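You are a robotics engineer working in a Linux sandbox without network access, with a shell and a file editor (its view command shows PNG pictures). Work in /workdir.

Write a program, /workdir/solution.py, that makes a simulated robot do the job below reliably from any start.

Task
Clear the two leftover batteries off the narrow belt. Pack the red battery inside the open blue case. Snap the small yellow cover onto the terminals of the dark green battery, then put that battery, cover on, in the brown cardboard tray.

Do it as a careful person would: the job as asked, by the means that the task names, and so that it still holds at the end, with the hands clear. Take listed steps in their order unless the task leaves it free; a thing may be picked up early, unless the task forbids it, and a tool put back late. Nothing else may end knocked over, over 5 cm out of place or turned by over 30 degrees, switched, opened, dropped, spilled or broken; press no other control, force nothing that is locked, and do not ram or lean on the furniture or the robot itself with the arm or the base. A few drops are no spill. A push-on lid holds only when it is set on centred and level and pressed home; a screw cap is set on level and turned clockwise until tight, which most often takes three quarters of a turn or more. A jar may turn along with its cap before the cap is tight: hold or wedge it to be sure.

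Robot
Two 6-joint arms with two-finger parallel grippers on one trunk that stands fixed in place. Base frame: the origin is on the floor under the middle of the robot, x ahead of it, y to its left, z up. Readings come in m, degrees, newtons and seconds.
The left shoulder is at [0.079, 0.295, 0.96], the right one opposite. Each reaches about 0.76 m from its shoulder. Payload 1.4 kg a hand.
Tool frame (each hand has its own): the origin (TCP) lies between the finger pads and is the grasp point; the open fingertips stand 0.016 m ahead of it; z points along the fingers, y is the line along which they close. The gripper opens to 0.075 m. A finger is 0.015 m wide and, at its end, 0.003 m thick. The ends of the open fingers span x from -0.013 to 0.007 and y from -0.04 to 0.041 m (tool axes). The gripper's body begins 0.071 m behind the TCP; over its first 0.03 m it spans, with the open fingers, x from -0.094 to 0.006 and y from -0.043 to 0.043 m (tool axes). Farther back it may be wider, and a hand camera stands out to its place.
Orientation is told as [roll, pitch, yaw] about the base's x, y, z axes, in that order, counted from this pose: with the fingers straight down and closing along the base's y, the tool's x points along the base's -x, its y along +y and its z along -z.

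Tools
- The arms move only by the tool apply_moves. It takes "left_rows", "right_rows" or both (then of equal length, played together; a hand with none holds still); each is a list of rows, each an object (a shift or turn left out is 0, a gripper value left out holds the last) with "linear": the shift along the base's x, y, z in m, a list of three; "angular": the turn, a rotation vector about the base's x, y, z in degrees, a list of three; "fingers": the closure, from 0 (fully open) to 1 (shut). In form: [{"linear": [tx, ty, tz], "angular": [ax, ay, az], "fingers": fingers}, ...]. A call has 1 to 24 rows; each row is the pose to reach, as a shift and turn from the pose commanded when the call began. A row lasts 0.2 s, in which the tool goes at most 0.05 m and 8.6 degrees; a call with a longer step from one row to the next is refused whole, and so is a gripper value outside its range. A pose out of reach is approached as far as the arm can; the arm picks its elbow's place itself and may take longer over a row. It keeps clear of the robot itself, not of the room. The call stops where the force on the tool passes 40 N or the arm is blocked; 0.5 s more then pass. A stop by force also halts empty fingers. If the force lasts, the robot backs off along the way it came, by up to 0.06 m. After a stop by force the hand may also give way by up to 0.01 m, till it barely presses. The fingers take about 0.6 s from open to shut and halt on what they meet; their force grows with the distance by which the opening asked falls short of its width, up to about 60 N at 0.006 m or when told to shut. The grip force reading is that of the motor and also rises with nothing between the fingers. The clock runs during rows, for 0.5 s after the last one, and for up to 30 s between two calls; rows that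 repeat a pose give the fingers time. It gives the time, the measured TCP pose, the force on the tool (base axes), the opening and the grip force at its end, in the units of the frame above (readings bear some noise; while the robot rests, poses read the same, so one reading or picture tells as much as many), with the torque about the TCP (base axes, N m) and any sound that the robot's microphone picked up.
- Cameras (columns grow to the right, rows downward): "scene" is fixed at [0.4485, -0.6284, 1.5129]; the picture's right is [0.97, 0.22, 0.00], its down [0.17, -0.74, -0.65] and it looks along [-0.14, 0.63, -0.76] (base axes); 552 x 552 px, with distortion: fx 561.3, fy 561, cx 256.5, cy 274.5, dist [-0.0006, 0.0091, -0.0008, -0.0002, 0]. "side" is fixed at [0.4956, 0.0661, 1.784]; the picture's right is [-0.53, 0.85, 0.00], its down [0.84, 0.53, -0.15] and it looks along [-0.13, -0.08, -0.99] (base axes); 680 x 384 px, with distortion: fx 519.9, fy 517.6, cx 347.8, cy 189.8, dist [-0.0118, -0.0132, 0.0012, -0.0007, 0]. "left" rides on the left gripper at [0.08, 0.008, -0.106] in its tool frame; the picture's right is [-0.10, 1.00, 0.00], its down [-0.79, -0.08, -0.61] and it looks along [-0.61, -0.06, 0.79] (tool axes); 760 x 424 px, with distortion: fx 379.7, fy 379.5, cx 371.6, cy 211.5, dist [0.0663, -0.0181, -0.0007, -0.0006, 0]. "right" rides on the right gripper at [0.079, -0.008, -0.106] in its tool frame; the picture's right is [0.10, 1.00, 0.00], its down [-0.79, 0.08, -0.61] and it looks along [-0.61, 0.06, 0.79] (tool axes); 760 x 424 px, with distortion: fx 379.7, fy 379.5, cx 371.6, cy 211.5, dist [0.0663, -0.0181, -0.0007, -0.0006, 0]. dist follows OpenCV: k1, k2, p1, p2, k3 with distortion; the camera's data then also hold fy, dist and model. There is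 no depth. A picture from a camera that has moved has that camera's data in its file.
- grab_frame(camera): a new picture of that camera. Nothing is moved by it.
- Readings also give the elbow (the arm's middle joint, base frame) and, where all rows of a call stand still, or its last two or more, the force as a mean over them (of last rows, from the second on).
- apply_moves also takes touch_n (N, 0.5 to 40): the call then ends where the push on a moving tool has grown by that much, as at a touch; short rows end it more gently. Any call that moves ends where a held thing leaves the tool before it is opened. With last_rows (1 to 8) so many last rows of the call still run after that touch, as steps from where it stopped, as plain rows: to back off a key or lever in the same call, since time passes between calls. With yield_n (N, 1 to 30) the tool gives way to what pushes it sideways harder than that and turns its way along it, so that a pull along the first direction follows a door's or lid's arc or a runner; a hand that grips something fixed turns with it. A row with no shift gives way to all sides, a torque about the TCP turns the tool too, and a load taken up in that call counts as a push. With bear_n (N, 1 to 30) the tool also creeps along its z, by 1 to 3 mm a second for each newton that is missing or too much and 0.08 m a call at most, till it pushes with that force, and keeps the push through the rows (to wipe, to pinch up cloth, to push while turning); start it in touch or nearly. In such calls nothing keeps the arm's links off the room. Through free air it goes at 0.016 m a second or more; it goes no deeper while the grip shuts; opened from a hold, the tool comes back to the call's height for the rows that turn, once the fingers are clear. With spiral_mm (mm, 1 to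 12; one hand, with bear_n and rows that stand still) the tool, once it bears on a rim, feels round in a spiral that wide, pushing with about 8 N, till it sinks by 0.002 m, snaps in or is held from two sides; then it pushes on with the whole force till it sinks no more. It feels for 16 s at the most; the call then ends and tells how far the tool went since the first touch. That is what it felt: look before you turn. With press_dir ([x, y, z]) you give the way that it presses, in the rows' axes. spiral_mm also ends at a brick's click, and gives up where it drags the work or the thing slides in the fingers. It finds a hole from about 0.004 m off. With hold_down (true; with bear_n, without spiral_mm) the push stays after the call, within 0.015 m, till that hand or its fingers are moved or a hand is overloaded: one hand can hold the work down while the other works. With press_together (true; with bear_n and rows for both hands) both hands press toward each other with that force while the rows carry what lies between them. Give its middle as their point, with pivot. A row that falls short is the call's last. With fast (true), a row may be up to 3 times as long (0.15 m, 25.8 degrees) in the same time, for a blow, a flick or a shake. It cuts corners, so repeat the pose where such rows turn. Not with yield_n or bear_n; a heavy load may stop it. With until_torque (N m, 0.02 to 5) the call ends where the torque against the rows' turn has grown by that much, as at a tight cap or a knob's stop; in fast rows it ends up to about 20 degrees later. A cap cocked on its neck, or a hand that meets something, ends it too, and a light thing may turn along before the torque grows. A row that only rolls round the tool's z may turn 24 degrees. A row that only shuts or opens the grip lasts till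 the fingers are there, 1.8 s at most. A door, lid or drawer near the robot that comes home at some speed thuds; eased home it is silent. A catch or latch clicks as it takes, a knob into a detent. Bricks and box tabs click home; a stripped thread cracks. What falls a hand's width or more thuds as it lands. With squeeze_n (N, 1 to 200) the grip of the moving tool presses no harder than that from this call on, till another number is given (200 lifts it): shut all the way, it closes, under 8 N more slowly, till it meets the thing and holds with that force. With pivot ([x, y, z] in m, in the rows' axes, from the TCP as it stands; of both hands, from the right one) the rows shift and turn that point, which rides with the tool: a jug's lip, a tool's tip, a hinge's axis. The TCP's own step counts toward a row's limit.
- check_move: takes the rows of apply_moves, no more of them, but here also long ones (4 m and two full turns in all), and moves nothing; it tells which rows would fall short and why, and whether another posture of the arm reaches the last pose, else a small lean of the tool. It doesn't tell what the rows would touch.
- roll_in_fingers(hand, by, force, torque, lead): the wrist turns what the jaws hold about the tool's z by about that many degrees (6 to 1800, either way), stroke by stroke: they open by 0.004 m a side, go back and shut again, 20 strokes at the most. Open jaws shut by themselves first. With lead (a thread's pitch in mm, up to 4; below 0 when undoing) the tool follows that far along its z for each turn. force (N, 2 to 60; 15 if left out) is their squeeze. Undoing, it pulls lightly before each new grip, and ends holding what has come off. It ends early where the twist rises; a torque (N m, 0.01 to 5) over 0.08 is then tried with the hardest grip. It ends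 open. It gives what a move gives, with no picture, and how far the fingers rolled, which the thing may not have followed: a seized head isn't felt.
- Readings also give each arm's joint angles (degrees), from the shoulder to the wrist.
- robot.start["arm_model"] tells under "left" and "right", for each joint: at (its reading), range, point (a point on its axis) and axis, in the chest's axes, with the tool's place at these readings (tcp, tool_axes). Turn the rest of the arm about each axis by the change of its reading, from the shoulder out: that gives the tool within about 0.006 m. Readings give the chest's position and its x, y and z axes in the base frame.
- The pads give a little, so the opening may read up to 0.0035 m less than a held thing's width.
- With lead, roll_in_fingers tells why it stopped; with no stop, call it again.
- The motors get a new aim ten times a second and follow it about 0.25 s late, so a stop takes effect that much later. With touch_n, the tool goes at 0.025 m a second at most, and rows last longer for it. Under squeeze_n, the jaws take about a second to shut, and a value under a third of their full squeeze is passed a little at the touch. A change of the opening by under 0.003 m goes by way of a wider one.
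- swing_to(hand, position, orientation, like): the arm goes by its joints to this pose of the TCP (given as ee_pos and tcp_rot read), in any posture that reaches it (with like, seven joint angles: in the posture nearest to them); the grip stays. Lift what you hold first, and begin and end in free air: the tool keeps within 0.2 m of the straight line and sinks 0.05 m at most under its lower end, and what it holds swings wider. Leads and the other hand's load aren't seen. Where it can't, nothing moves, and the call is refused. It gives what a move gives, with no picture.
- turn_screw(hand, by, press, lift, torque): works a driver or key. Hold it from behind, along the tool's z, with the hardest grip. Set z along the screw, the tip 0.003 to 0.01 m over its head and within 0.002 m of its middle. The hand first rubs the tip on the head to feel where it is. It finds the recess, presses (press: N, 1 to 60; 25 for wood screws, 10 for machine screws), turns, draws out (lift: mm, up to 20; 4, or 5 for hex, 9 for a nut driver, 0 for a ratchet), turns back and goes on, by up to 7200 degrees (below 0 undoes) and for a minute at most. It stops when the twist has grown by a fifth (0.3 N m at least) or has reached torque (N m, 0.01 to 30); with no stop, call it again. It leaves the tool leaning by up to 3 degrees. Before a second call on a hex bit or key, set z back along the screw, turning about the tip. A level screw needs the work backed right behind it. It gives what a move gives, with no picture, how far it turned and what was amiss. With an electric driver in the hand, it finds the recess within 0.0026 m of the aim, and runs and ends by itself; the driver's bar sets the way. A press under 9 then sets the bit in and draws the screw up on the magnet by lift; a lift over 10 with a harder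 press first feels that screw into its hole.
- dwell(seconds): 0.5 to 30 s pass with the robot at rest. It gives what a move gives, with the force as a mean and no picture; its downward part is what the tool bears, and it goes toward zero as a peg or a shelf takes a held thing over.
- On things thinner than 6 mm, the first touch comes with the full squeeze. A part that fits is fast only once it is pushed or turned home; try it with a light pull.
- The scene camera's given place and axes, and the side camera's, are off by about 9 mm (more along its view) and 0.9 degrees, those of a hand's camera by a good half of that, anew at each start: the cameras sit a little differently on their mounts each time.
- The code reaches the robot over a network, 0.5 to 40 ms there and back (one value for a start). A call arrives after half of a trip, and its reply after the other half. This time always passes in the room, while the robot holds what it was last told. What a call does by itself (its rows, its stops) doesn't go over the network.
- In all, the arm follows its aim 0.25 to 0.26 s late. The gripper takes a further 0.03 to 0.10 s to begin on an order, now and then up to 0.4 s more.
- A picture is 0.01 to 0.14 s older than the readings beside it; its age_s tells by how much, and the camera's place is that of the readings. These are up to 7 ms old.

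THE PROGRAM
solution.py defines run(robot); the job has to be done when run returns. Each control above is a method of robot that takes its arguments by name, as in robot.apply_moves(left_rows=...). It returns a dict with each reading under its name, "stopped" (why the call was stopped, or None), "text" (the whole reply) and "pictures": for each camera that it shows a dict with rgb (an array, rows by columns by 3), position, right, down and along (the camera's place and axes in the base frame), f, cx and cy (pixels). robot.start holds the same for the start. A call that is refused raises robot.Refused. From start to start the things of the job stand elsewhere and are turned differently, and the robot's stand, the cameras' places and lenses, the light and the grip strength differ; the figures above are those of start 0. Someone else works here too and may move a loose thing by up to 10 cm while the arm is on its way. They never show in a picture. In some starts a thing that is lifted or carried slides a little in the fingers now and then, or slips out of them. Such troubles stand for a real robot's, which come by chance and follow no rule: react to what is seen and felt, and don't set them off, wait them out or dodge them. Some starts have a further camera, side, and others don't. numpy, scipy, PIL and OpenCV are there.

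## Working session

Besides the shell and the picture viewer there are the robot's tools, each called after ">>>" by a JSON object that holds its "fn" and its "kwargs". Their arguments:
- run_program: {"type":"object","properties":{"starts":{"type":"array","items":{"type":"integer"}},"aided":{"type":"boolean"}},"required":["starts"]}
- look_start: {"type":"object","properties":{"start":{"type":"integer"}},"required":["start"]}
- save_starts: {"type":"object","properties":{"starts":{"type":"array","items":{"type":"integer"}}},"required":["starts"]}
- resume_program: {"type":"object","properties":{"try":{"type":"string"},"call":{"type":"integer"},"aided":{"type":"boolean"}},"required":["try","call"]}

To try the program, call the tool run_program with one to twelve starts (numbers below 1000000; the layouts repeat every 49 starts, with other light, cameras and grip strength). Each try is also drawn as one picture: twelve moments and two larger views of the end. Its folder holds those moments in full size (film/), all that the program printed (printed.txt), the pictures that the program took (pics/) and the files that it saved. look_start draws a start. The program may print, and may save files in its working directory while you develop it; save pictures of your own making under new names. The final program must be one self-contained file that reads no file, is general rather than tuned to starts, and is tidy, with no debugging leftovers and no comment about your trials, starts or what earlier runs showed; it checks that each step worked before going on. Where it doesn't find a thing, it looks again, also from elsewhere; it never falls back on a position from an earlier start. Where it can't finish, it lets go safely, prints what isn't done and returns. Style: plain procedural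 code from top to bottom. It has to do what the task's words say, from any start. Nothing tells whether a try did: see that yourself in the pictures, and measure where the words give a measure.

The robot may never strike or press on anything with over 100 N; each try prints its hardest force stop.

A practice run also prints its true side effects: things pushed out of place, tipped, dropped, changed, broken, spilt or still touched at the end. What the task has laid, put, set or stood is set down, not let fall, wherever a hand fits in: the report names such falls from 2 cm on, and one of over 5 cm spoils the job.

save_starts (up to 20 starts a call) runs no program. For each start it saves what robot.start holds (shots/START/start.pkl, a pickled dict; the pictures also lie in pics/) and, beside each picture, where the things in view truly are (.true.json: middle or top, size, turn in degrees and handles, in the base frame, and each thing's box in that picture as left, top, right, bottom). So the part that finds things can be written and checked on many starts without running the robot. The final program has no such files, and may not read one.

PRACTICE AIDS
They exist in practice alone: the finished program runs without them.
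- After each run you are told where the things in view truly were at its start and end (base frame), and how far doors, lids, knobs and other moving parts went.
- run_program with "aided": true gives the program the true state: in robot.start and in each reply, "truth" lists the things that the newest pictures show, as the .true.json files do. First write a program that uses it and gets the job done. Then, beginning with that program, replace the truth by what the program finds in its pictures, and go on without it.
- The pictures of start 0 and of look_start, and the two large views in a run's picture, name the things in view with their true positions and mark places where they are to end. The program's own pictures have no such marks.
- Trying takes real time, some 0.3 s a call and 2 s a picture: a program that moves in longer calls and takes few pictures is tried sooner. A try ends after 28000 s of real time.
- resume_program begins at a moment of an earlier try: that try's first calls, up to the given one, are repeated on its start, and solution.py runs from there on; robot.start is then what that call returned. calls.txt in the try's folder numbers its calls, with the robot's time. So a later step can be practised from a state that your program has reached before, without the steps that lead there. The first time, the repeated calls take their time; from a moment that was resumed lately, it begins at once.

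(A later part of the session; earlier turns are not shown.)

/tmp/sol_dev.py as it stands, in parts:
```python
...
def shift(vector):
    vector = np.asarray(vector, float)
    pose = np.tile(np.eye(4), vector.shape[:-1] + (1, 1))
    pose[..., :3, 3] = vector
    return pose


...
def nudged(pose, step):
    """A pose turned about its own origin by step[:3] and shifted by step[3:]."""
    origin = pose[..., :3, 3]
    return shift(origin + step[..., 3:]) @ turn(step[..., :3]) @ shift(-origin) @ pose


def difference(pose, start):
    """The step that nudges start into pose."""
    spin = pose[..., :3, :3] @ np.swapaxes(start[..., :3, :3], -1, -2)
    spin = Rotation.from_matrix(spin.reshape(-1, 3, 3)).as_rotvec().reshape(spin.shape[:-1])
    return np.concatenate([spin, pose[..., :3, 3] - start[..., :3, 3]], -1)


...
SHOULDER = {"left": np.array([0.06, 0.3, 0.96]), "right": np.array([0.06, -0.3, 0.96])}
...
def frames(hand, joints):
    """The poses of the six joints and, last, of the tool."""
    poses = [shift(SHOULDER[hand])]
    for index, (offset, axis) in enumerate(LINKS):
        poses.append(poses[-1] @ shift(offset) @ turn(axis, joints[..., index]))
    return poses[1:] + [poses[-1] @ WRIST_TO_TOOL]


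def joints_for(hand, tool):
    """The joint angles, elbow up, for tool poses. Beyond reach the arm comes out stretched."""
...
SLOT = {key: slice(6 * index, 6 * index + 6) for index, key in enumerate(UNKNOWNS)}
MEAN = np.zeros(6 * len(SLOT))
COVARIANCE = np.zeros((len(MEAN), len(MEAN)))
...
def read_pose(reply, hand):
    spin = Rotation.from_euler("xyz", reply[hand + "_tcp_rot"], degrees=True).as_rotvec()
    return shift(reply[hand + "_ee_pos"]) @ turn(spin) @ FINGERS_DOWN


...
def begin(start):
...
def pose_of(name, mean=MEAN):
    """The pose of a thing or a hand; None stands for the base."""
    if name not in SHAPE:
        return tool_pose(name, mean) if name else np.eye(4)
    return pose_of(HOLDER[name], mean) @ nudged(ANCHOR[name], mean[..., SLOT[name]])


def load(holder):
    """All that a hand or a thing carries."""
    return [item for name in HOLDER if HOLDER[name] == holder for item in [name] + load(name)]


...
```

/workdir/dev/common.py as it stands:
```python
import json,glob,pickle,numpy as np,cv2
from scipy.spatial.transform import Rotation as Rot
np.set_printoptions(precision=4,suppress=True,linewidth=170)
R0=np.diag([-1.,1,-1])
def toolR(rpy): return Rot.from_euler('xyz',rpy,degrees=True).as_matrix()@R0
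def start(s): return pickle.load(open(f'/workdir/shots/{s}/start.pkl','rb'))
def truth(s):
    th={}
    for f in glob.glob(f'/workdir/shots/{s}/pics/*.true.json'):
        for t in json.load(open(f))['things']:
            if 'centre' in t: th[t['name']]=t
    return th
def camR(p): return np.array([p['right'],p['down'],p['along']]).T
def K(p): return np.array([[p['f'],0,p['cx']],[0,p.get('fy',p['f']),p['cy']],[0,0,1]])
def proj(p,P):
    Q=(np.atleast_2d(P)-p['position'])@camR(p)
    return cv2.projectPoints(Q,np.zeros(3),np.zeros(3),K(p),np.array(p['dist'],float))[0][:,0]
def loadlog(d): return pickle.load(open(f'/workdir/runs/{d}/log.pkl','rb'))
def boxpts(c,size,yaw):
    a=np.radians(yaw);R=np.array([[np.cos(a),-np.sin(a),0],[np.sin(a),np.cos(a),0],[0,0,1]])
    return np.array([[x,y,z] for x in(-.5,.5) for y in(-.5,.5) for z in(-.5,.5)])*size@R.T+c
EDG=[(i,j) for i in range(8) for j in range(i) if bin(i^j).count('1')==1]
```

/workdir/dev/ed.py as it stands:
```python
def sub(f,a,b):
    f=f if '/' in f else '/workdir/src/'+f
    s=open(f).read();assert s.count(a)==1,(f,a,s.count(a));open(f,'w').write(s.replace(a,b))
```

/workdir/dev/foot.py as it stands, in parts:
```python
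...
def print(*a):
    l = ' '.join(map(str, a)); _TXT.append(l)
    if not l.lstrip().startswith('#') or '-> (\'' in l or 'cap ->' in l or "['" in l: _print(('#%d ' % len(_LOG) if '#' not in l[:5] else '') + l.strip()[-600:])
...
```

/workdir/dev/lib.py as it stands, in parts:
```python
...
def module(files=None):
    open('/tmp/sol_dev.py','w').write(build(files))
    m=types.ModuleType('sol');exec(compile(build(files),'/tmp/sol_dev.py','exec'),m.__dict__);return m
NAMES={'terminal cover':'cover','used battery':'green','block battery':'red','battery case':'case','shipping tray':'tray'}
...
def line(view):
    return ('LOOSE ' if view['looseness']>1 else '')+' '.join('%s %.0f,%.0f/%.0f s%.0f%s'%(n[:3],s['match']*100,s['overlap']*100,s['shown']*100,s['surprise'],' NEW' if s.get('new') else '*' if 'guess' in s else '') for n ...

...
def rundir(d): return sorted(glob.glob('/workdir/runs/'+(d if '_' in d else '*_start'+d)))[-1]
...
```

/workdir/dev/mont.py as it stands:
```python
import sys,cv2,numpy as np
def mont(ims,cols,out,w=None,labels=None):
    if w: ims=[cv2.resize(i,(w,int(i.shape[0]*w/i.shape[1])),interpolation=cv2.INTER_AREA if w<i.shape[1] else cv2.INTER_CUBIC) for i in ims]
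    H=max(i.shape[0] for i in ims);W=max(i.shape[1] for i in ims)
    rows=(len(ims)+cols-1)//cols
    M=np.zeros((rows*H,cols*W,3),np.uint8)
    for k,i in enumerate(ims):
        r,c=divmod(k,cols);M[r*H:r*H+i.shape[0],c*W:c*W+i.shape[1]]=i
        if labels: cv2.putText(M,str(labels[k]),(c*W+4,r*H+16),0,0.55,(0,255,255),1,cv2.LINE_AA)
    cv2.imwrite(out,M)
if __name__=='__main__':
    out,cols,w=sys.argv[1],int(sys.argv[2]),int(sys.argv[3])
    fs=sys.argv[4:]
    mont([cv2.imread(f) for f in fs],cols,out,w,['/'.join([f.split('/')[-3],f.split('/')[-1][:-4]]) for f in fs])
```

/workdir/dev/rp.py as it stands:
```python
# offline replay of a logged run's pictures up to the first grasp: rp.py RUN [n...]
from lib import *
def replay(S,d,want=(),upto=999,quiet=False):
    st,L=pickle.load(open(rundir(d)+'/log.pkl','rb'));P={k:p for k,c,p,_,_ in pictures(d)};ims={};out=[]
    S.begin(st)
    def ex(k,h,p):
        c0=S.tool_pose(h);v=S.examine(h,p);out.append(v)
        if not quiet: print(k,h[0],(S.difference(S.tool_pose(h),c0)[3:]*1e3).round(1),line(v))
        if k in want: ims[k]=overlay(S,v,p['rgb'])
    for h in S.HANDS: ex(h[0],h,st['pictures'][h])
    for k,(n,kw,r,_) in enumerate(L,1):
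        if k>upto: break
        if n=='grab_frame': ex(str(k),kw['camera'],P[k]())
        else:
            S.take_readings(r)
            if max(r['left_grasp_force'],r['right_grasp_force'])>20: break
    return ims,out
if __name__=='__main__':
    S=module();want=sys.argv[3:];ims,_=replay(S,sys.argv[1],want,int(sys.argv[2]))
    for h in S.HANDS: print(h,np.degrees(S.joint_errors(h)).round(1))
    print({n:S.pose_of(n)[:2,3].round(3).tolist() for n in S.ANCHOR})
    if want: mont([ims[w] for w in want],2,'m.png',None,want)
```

```bash
cd /workdir/dev; export OMP_NUM_THREADS=1; python3 - <<'E'
from lib import *
S=module();st,L=pickle.load(open(rundir('1')+'/log.pkl','rb'));np.set_printoptions(precision=2)
for k in list(range(56,68))+[3,5]:
    n,kw,r,_=L[k-1];h='left' if k>9 else 'right'
    if n!='apply_moves':
        p=r['pictures'][h];C=S.shift(p['position']);C[:3,:3]=camR(p);r=L[k-2][2];print(' cam',np.degrees(S.difference(np.linalg.inv(S.read_pose(r,h))@C,np.eye(4))[:3]),(np.linalg.inv(S.read_pose(r,h))@C)[:3,3]*1e3,p['along']);continue
    q=S.joints_for(h,S.read_pose(r,h));e=np.array(r[h+'_elbow'])-S.SHOULDER[h]
    print(k,np.degrees(q),r[h+'_joint angles'],np.degrees([np.arctan2(e[1],e[0]),np.arctan2(np.hypot(*e[:2])-.02,e[2])]),round(np.hypot(np.hypot(*e[:2])-.02,e[2]),4),r[h+'_tcp_rot'],r[h+'_ee_pos'])
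E
```

```text
56 [-42.18  70.45 -48.79 -43.15 -19.44 -46.08] [42.2, 70.6, 0.0, 40.8, 47.1, 70.6, -46.1] [-42.3   70.54] 0.2642 [3.2, -28.5, -92.8] [0.4717, -0.1074, 0.7779]
57 [-42.23  70.55 -48.48 -43.43 -19.42 -46.09] [42.2, 70.7, 0.0, 41.2, 46.7, 70.6, -46.1] [-42.29  70.73] 0.2639 [3.1, -28.4, -92.8] [0.4709, -0.1073, 0.7755]
58 [-42.22  70.64 -47.79 -44.   -19.45 -46.08] [42.2, 70.8, 0.0, 42.0, 46.1, 70.6, -46.1] [-42.29  70.73] 0.2639 [2.9, -28.3, -92.7] [0.47, -0.1065, 0.7716]
 cam [-28.34 -31.31  91.72] [  79.04    8.11 -105.55] [-0.06 -0.91 -0.41]
60 [-42.28  70.37 -47.21 -44.46 -19.47 -46.07] [42.3, 70.4, 0.0, 42.7, 45.6, 70.6, -46.1] [-42.26  70.33] 0.2644 [3.0, -28.4, -92.8] [0.4695, -0.1069, 0.7715]
61 [-42.36  70.44 -47.26 -44.46 -19.48 -46.09] [42.4, 70.4, 0.0, 42.8, 45.5, 70.6, -46.0] [-42.42  70.3 ] 0.2638 [3.0, -28.4, -92.9] [0.469, -0.1075, 0.7712]
62 [-42.47  70.27 -46.91 -44.75 -19.37 -45.96] [42.5, 70.3, 0.0, 43.1, 45.2, 70.6, -46.0] [-42.42  70.3 ] 0.2638 [3.1, -28.4, -92.9] [0.4684, -0.1081, 0.7712]
63 [-42.47  70.11 -46.52 -45.04 -19.48 -46.02] [42.5, 70.2, 0.0, 43.4, 45.0, 70.6, -46.0] [-42.42  70.08] 0.2641 [3.1, -28.5, -93.0] [0.468, -0.1082, 0.7709]
64 [-42.51  70.14 -46.53 -45.09 -19.43 -45.88] [42.5, 70.2, 0.0, 43.3, 45.0, 70.6, -45.9] [-42.45  70.26] 0.2638 [3.1, -28.5, -92.9] [0.4679, -0.1085, 0.7708]
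65 [-42.54  70.23 -46.65 -45.15 -19.34 -45.65] [42.5, 70.2, 0.0, 43.3, 45.0, 70.7, -45.7] [-42.6   70.31] 0.2642 [3.1, -28.5, -92.7] [0.468, -0.1089, 0.7705]
66 [-42.55  70.36 -46.88 -45.03 -19.33 -45.47] [42.6, 70.3, 0.0, 43.3, 44.9, 70.7, -45.5] [-42.6   70.31] 0.2642 [3.0, -28.5, -92.5] [0.468, -0.1091, 0.7704]
67 [-42.58  69.94 -45.95 -45.75 -19.29 -45.46] [42.6, 69.9, 0.0, 44.1, 44.2, 70.7, -45.5] [-42.61  69.79] 0.2638 [3.2, -28.6, -92.6] [0.4677, -0.1091, 0.7702]
 cam [-30.58 -27.64  81.15] [  78.79   -6.54 -106.38] [ 0.5   0.3  -0.81]
 cam [-30.6  -27.62  81.16] [  79.22   -6.82 -106.4 ] [ 0.59  0.07 -0.81]
```

```bash
cd /workdir/dev; export OMP_NUM_THREADS=1; cat > k2.py <<'E'
from lib import *
S=module();rows=[]
for ri,d in enumerate(sorted(glob.glob('/workdir/runs/%s_*'%sys.argv[1]))):
    st,L=pickle.load(open(d+'/log.pkl','rb'));prev=st
    for n,kw,r,aim in L:
        if n=='grab_frame': continue
        if n=='apply_moves':
            h='right' if 'right_rows' in kw else 'left';row=kw[h+'_rows'][-1];step=np.r_[np.radians(row.get('angular',[0,0,0])),row.get('linear',[0,0,0])]
            A=S.nudged(S.frames(h,aim[h])[-1],step);a=S.joints_for(h,A);q0=S.joints_for(h,S.read_pose(prev,h));q=S.joints_for(h,S.read_pose(r,h))
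            if r[h+'_ft_force'][2]<2.3 and prev[h+'_ft_force'][2]<2.3 and r[h+'_ee_pos'][2]-A[2,3]<.0085: rows.append(np.r_[np.degrees(a-q0),np.degrees(q-q0),2*ri+(h=='left')])
        prev=r
R=np.array(rows);ims=[];rng=np.random.default_rng(0);col=rng.integers(0,220,(40,3)).tolist()
for j in range(6):
    im=np.full((400,500,3),255,np.uint8);s=80
    for g in range(-3,4): cv2.line(im,(250+g*s,0),(250+g*s,400),(225,)*3);cv2.line(im,(0,200+g*s),(500,200+g*s),(225,)*3)
    cv2.line(im,(50,400),(450,0),(200,)*3)
    for r in R: cv2.circle(im,(int(np.clip(250+r[j]*s,-9,999)),int(np.clip(200-r[6+j]*s,-9,999))),2,col[int(r[12])],-1)
    ims.append(im)
mont(ims,3,'m.png',None,['q%d'%(j+1) for j in range(6)])
E
python3 k2.py 012
```

```text
(no output)
```

View /workdir/dev/m.png

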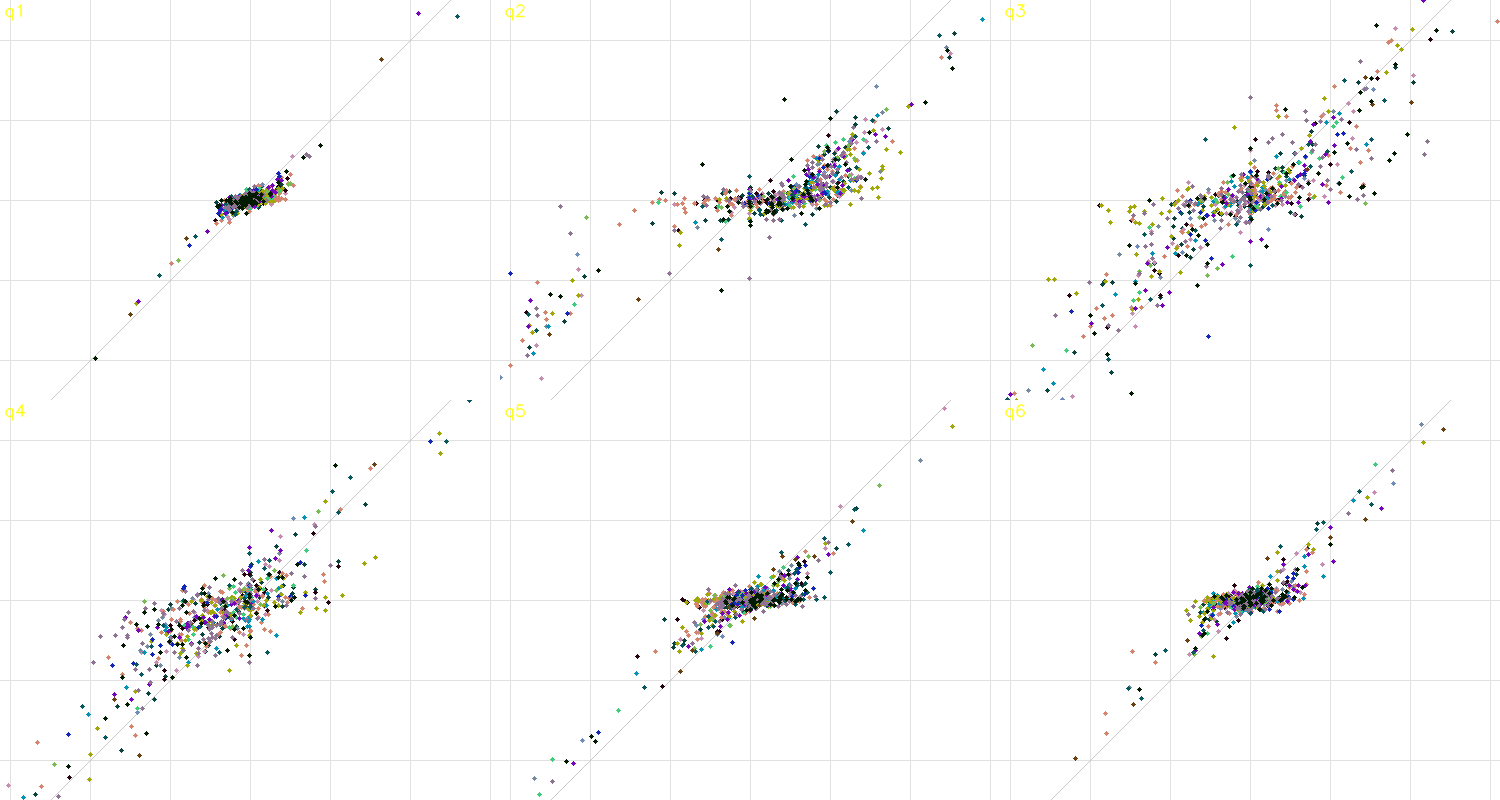

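```bash
cd /workdir/dev; export OMP_NUM_THREADS=1; python3 - <<'E'
from ed import sub
sub('/workdir/dev/rp.py','def replay(S,d,want=(),upto=999,quiet=False):','def replay(S,d,want=(),upto=999,quiet=False,seed=0):')
sub('/workdir/dev/rp.py','    S.begin(st)\n','''    S.MEAN[:]=0;S.COVARIANCE[:]=0;S.begin(st)
    if seed:
        rng=np.random.default_rng(seed*100+int(d.split('t')[-1]))
        for h in S.HANDS: S.MEAN[S.SLOT[h,'offset']]=rng.normal(0,np.radians(1.5),6)
''')
sub('/workdir/dev/rp.py','replay(S,sys.argv[1],want,int(sys.argv[2]))','replay(S,sys.argv[1].split(":")[0],want,int(sys.argv[2]),seed=int((sys.argv[1]+":0").split(":")[1]))')
E
cat > bench.py <<'E'
from rp import *
from multiprocessing import Pool
cv2.setNumThreads(1)
def one(a):
    d,seed=a;S=module();_,V=replay(S,d,upto=10,quiet=True,seed=seed)
    st,L=pickle.load(open(rundir(d)+'/log.pkl','rb'));T={}
    for r in [st]+[x[2] for x in L[:10] if x[0]=='grab_frame']: T.update({NAMES[t['name']]:t['centre'] for t in r.get('truth') or [] if t['name'] in NAMES and 'centre' in t})
    if not T: T={NAMES[n]:t['centre'] for n,t in truth(int(d.split('t')[-1])%49).items() if n in NAMES}
    e=np.array([S.pose_of(n)[:2,3]-T[n][:2] for n in T if n in S.FOUND])*1e3;m=np.median(e,0)
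    return '%3.0f/%-3.0f L%d N%d%s'%(np.linalg.norm(m),np.linalg.norm(e-m,axis=1).max(),sum(v['looseness']>1 for v in V),sum(bool(s and s.get('new')) for v in V for s in v['seen'].values())-len(S.FOUND),''.join(' -'+n[:3] for n in S.SHAPE if n not in S.FOUND))
if __name__=='__main__':
    D=[d.split('/')[-1] for p in sys.argv[2:] for d in sorted(glob.glob('/workdir/runs/%s*'%p))];n=int(sys.argv[1])
    with Pool(2) as P: R=P.map(one,[(d,s) for d in D for s in range(n)])
    for i,d in enumerate(D): print('%-12s'%d,' | '.join('%-18s'%r for r in R[n*i:n*i+n]))
E
time python3 bench.py 4 011 012
```

```text
011_start0    12/2   L0 N0      |  11/2   L0 N0      |  12/2   L0 N0      |  12/2   L0 N0     
011_start26   13/4   L0 N0      |  12/6   L1 N1      |  13/5   L2 N2      |  12/5   L2 N2     
012_start1     4/2   L0 N0      |   5/2   L0 N0      |   4/3   L0 N0      |   4/2   L0 N0     
012_start2     3/4   L0 N0      |   3/4   L0 N0      |   5/4   L0 N0      |   4/4   L0 N0     
012_start3     7/4   L1 N0      |  28/22  L0 N0 -gap |  29/22  L0 N0 -gap |   7/3   L1 N0     
012_start4     6/2   L0 N0      |   7/3   L0 N0      |   6/3   L0 N0      |   6/2   L0 N0     
012_start5    18/11  L1 N1 -gap |  18/11  L0 N0 -gap |  18/9   L0 N0 -gap |  17/11  L0 N0 -gap
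012_start6    14/5   L1 N1      |  14/4   L0 N0      |  14/7   L1 N0      |  13/4   L0 N0     
012_start7    43/31  L5 N5 -gap |   5/5   L1 N1 -gap |   6/3   L0 N0 -tra -gap |  54/30  L5 N4 -gap
012_start8    21/6   L0 N0      |  21/6   L0 N0      |  20/6   L0 N0      |  22/6   L0 N0     
real	0m34.081s
user	1m4.077s
sys	0m0.958s
```

```bash
cd /workdir; ls; ls dev src; wc -l src/*; cat src/a_geom.py src/b_belief.py
```

```text
dev
pics
runs
shots
solution.py
src
src_backup1
start0
summ.py
dev:
ba.py
ba1.pkl
ba1.py
bench.py
common.py
crops.py
crops2.py
ed.py
err.py
err2.py
fing.py
foot.py
h0.py
hood.py
k1.py
k2.py
kin.py
lib.py
m.png
m1.png
m2.png
mk.py
mont.py
pl.py
rp.py
seg.py
seq.py
show.py
showz.py
t1.py
tr.py
v.py
x1.py
x2.py
x3.py
xh.py

src:
a_geom.py
b_belief.py
c_vision.py
d_plan.py
e_move.py
f_job.py
  173 src/a_geom.py
  149 src/b_belief.py
  361 src/c_vision.py
  205 src/d_plan.py
  114 src/e_move.py
  252 src/f_job.py
 1254 total
"""Pack the red battery in its case, cap the green battery and stand it in the tray.

The hand cameras find each thing by colour and fit its outline. One Kalman filter turns these
fits into the things' poses and the arms' own errors. Poses are 4 x 4 matrices in the base frame,
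in metres and radians.
"""
import cv2
import numpy as np
from numpy.linalg import inv, norm
from scipy.ndimage import distance_transform_edt, gaussian_filter1d, map_coordinates
from scipy.spatial.transform import Rotation

MM = 0.001
DEG = np.pi / 180
X, Y, Z = np.eye(3)
HANDS = ("left", "right")


# ---------------------------------------------------------------- geometry

def shift(vector):
    vector = np.asarray(vector, float)
    pose = np.tile(np.eye(4), vector.shape[:-1] + (1, 1))
    pose[..., :3, 3] = vector
    return pose


def turn(axis, angle=1.0):
    vector = np.asarray(axis, float) * np.asarray(angle, float)[..., None]
    pose = np.tile(np.eye(4), vector.shape[:-1] + (1, 1))
    pose[..., :3, :3] = Rotation.from_rotvec(vector.reshape(-1, 3)).as_matrix().reshape(vector.shape + (3,))
    return pose


def carried(pose, points):
    """Points given in the frame of a pose, told in the frame that the pose stands in."""
    return points @ np.swapaxes(pose[..., :3, :3], -1, -2) + pose[..., None, :3, 3]


def nudged(pose, step):
    """A pose turned about its own origin by step[:3] and shifted by step[3:]."""
    origin = pose[..., :3, 3]
    return shift(origin + step[..., 3:]) @ turn(step[..., :3]) @ shift(-origin) @ pose


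def difference(pose, start):
    """The step that nudges start into pose."""
    spin = pose[..., :3, :3] @ np.swapaxes(start[..., :3, :3], -1, -2)
    spin = Rotation.from_matrix(spin.reshape(-1, 3, 3)).as_rotvec().reshape(spin.shape[:-1])
    return np.concatenate([spin, pose[..., :3, 3] - start[..., :3, 3]], -1)


def raised(pose, height):
    return shift(Z * height) @ pose


def prism(length, width, low, high, radius=0.0):
    """The corners of an upright box with rounded sides, from measures in mm."""
    corners = []
    for quarter, (sx, sy) in enumerate([(1, 1), (-1, 1), (-1, -1), (1, -1)]):
        for angle in (quarter + np.linspace(0, 1, 4 if radius else 1)) * np.pi / 2:
            x = sx * (length / 2 - radius) + radius * np.cos(angle)
            y = sy * (width / 2 - radius) + radius * np.sin(angle)
            corners += [(x, y, low), (x, y, high)]
    return np.array(corners) * MM


def grid(*axes):
    return np.stack(np.meshgrid(*axes, indexing="ij"), -1).reshape(-1, len(axes))


# ---------------------------------------------------------------- the workplace

BELT_Z = 0.735
BELT_NAP = 1.6 * MM             # the belt's surface hides this much of what stands on it
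ROOM_CORNER, ROOM_CELLS, CELL = np.array([0.3, -0.63, BELT_Z]), (170, 400), 3 * MM
CLUTTER_HEIGHT = 70 * MM        # assumed for anything on the belts that is no part of the job

# Convex parts about each thing's middle. "gap" is the dark slit behind the narrow belt.
SHAPE = {
    "tray": [prism(200.3, 159.9, -35, 35.4)],
    "case": [prism(128, 65.6, -13, 13, 4.4)],
    "gap": [prism(8.2, 760, 0, 0)],
    "green": [prism(25.45, 16.5, -24, 21.4, 1), prism(22, 9, 21.4, 24.4, 4)],
    "cover": [prism(26.3, 13.75, -4.4, -1), prism(18, 6, -6, -4.4), prism(15, 2.7, -1, 5.9)],
    "red": [prism(25.5, 17.5, -23, 23, 1.2)],
}
# Half the inner length and width of each container, and the thickness of its floor.
INSIDE = {"case": (np.array([60, 29]) * MM, 3 * MM), "tray": (np.array([94, 74]) * MM, 4.5 * MM)}
WORDS = {"tray": "tray", "case": "case", "gap": "belt's edge", "green": "green battery", "cover": "cover",
         "red": "red battery"}
HOME = {"red": "case", "green": "tray"}
SEAT = shift(27.4 * MM * Z)     # the cover's place on the green battery
UPRIGHT, FLAT, ON_EDGE = np.eye(4), turn(X, 90 * DEG), turn(Y, 90 * DEG)
RESTS = {
    "tray": [UPRIGHT], "case": [UPRIGHT], "gap": [UPRIGHT], "cover": [UPRIGHT],
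    "green": [UPRIGHT, FLAT, ON_EDGE], "red": [FLAT, ON_EDGE, UPRIGHT],
}
# The mix of red, green and blue that falls off at a thing's rim, how far outside the true rim
# that shows (pixels), and how true to its shape the thing is.
RIM = {
    "fingers": ((-0.33, -0.34, -0.33), 0.0, 0.05 * MM),
    "tray": ((0.5, 0, -1), 0.1, 0.6 * MM),
    "case": ((-1, 0, 0.35), 0.25, 0.3 * MM),
    "gap": ((-0.33, -0.34, -0.33), 0.13, 0.4 * MM),
    "cover": ((0.18, 0.18, -1), -0.08, 0.06 * MM),
    "green": ((-1, 0.3, 0), 0.12, 0.1 * MM),
    "red": ((0, -0.5, -0.5), 0.0, 0.7 * MM),
    "packed": ((0.75, 0, -1), 0.0, 1.0 * MM),     # the red battery against the case
}


def resting(name, poses, floor):
    """The same poses, lifted or lowered till the thing stands on the floor."""
    lowest = carried(poses, np.vstack(SHAPE[name]))[..., 2].min(-1)
    return shift(Z * (floor - lowest)[..., None]) @ poses


# ---------------------------------------------------------------- the arms

SHOULDER = {"left": np.array([0.06, 0.3, 0.96]), "right": np.array([0.06, -0.3, 0.96])}
UPPER_ARM, FOREARM, WRIST_DROP = 0.264, np.array([0.245, 0, 0.06]), 0.074
LINKS = [(0 * Z, Z), (0.02 * X, Y), (UPPER_ARM * Z, Y), (FOREARM, Y), (-WRIST_DROP * Z, X), (0 * Z, Z)]
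FINGERS_DOWN = turn(Y, np.pi)
WRIST_TO_TOOL = FINGERS_DOWN @ shift([0.044, 0, 0.1663])
STIFFNESS = np.array([80, 80, 80, 10, 10, 10])  # of the joints, in N m a radian
FULL_OPENING = 75 * MM
# A finger's outline as its camera sees it: x, y beyond the pad, z in the tool frame.
FINGER = np.array([[6.88, 24.71, -53.47], [6.62, 7.51, -11.61], [6.55, 2.65, 16.26], [5.82, 0.01, 15.37],
                   [-4.36, 0.03, 15.38], [-17.1, 0.05, 1.27], [-52.64, 2.49, -37.72]]) * MM


def frames(hand, joints):
    """The poses of the six joints and, last, of the tool."""
    poses = [shift(SHOULDER[hand])]
    for index, (offset, axis) in enumerate(LINKS):
        poses.append(poses[-1] @ shift(offset) @ turn(axis, joints[..., index]))
    return poses[1:] + [poses[-1] @ WRIST_TO_TOOL]


def joints_for(hand, tool):
    """The joint angles, elbow up, for tool poses. Beyond reach the arm comes out stretched."""
    wrist = tool @ inv(WRIST_TO_TOOL)
    x, y, z = np.moveaxis(wrist[..., :3, 3] - SHOULDER[hand], -1, 0)
    swivel = np.arctan2(y, x)
    axes = turn(Z, -swivel) @ wrist
    pitch = np.arctan2(axes[..., 0, 2], axes[..., 2, 2])
    lean = -np.arcsin(np.clip(axes[..., 1, 2], -1, 1))
    roll = np.arctan2(axes[..., 1, 0], axes[..., 1, 1])
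    out = np.hypot(x, y) - LINKS[1][0][0] + WRIST_DROP * np.sin(pitch)
    up = z + WRIST_DROP * np.cos(pitch)
    fore = norm(FOREARM)
    bend = np.arccos(np.clip((out**2 + up**2 - UPPER_ARM**2 - fore**2) / (2 * UPPER_ARM * fore), -1, 1))
    shoulder = np.arctan2(out, up) - np.arctan2(fore * np.sin(bend), UPPER_ARM + fore * np.cos(bend))
    elbow = bend - np.arctan2(FOREARM[0], FOREARM[2])
    return np.stack([swivel, shoulder, elbow, pitch - shoulder - elbow, lean, roll], -1)


def torques(poses, point, force):
    """The torque about each joint of a force that acts at a point."""
    return np.array([pose[:3, :3] @ axis @ np.cross(point - pose[:3, 3], force)
                     for pose, (_, axis) in zip(poses, LINKS)])


def own_weight(poses):
    """Roughly the torques with which the arm's own weight bends its joints."""
    total = np.zeros(6)
    for link, mass in [(1, 1.5), (2, 1.0), (3, 0.7), (5, 0.7)]:
        middle = (poses[link][:3, 3] + poses[link + 1][:3, 3]) / 2
        total[:link + 1] += torques(poses, middle, -9.8 * mass * Z)[:link + 1]
    return total


# ---------------------------------------------------------------- what is known

# Each unknown is six numbers: errors of the joints, or a step away from a pose in ANCHOR.
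ARM_DOUBT = {
    "offset": np.full(6, 2.2 * DEG),
    "backlash": np.array([0.05, 0.03, 0.03, 0.03, 0.05, 0.05]) * DEG,
    "sag": np.array([0, 0.15, 0.3, 1.0, 1.0, 0]) * DEG,
    "play": np.array([0.04, 0.04, 0.04, 0.08, 0.08, 0.1]) * DEG,
    "stand": np.r_[0.2 * DEG, 0.2 * DEG, 0, 3 * MM, 3 * MM, 6 * MM],
    "mount": np.r_[np.full(3, 0.35 * DEG), np.full(3, 3.5 * MM)],
}
BACKLASH = np.array([0.14, 0.03, 0.03, 0.03, 0.03, 0.03]) * DEG
SLIDE = np.array([0.3 * DEG, 2 * DEG, 0.3 * DEG, 0.7 * MM, 0.1 * MM, 0.7 * MM])   # in the fingers, between looks
FRICTION_LAG = np.array([0.2, 0.85, 0.45, 0.35, 0.35, 0.35]) * DEG
UNKNOWNS = [(hand, part) for hand in HANDS for part in ARM_DOUBT] + list(SHAPE)
SLOT = {key: slice(6 * index, 6 * index + 6) for index, key in enumerate(UNKNOWNS)}

MEAN = np.zeros(6 * len(SLOT))
COVARIANCE = np.zeros((len(MEAN), len(MEAN)))
ANCHOR = {}     # thing: its pose in the frame of its holder
HOLDER = {}     # thing: the hand or the thing that holds it, or None
FOUND = set()   # the things whose place is not in doubt
ARM = {}        # hand: its latest readings and commands
CLUTTER = np.zeros(ROOM_CELLS)  # above zero where the belt has looked covered by something unknown


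def forget(key, doubt):
    slot = SLOT[key]
    MEAN[slot] = COVARIANCE[slot, :] = COVARIANCE[:, slot] = 0
    loosen(key, doubt)


def loosen(key, doubt):
    COVARIANCE[SLOT[key], SLOT[key]] += np.diag(np.square(doubt))


def snapshot():
    return MEAN.copy(), COVARIANCE.copy(), dict(ANCHOR), dict(HOLDER)


def restore(known):
    MEAN[:], COVARIANCE[:] = known[:2]
    for table, content in zip((ANCHOR, HOLDER), known[2:]):
        table.clear()
        table.update(content)


def spread(tilt, yaw, across, height):
    """Standard deviations of a pose, from degrees and mm."""
    return np.array([tilt * DEG, tilt * DEG, yaw * DEG, across * MM, across * MM, height * MM])


def believe(name, pose, doubt, holder=None):
    """Start afresh on a thing, which stands at this pose or is held there."""
    HOLDER[name] = holder
    ANCHOR[name] = inv(pose_of(holder)) @ pose
    forget(name, doubt)


def read_pose(reply, hand):
    spin = Rotation.from_euler("xyz", reply[hand + "_tcp_rot"], degrees=True).as_rotvec()
    return shift(reply[hand + "_ee_pos"]) @ turn(spin) @ FINGERS_DOWN


def take_readings(reply):
    for hand, arm in ARM.items():
        joints = joints_for(hand, read_pose(reply, hand))
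        moved = joints - arm["joints"]
        arm["slack"] = np.clip(arm["slack"] + moved / (0.15 * DEG), -1, 1)
        arm["weight"] = own_weight(frames(hand, joints))
        arm["joints"], arm["opening"] = joints, reply[hand + "_opening"]
        loosen((hand, "offset"), ARM_DOUBT["play"] * np.sqrt(norm(moved)))


def begin(start):
    for table in (ANCHOR, HOLDER, FOUND, ARM):
        table.clear()
    CLUTTER[:] = 0
    for hand in HANDS:
        tool, picture = read_pose(start, hand), start["pictures"][hand]
        camera = shift(picture["position"])
        camera[:3, :3] = np.transpose([picture["right"], picture["down"], picture["along"]])
        camera = nudged(tool, difference(camera, tool))
        ARM[hand] = {"aim": joints_for(hand, tool), "joints": joints_for(hand, tool), "slack": np.zeros(6),
                     "mount": inv(tool) @ camera, "tints": [], "heard": "", "stopped": False}
        for part, doubt in ARM_DOUBT.items():
            forget((hand, part), doubt)
        MEAN[SLOT[hand, "backlash"]] = BACKLASH
    take_readings(start)


def joint_errors(hand, mean=MEAN):
    offset, backlash, sag, play = (mean[..., SLOT[hand, part]] for part in ("offset", "backlash", "sag", "play"))
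    return offset + play + sag * ARM[hand]["weight"] - backlash * ARM[hand]["slack"]


def stand_error(hand, mean=MEAN):
    return nudged(shift(SHOULDER[hand]), mean[..., SLOT[hand, "stand"]]) @ shift(-SHOULDER[hand])


def tool_pose(hand, mean=MEAN):
    """Where the tool truly is, as against where its motors read it."""
    return stand_error(hand, mean) @ frames(hand, ARM[hand]["joints"] + joint_errors(hand, mean))[-1]


def camera_pose(hand, mean=MEAN):
    return tool_pose(hand, mean) @ nudged(ARM[hand]["mount"], mean[..., SLOT[hand, "mount"]])


def pose_of(name, mean=MEAN):
    """The pose of a thing or a hand; None stands for the base."""
    if name not in SHAPE:
        return tool_pose(name, mean) if name else np.eye(4)
    return pose_of(HOLDER[name], mean) @ nudged(ANCHOR[name], mean[..., SLOT[name]])


def load(holder):
    """All that a hand or a thing carries."""
    return [item for name in HOLDER if HOLDER[name] == holder for item in [name] + load(name)]


def expected(hand, name, mean=MEAN):
    """A thing's pose in a hand's camera, and how it changes with each unknown."""
    means = mean + np.vstack([0 * mean, 1e-6 * np.eye(len(mean))])
    poses = inv(camera_pose(hand, means)) @ pose_of(hand if name == "fingers" else name, means)
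    return poses[0], difference(poses[1:], poses[0]).T / 1e-6


def fuse(hand, name, sighting, limit):
    """Take a sighting into the filter, unless it is more surprising than the limit."""
    change = np.zeros_like(MEAN)
    weight, slope = sighting["weight"], sighting["slope"]
    for _ in range(3):
        pose, effect = expected(hand, name, MEAN + change)
        cross = COVARIANCE @ effect.T
        damping = inv(np.eye(6) + weight @ effect @ cross)
        miss = difference(pose, sighting["pose"]) - effect @ change
        pull = damping @ (weight @ miss + slope)
        change = -cross @ pull
    miss = miss + effect @ change
    sighting["surprise"] = pull @ effect @ cross @ pull + miss @ weight @ miss + 2 * slope @ miss
    if sighting["surprise"] > limit:
        return False
    MEAN[:] += change
    narrowed = COVARIANCE - cross @ damping @ weight @ cross.T
    COVARIANCE[:] = (narrowed + narrowed.T) / 2
    return True
```

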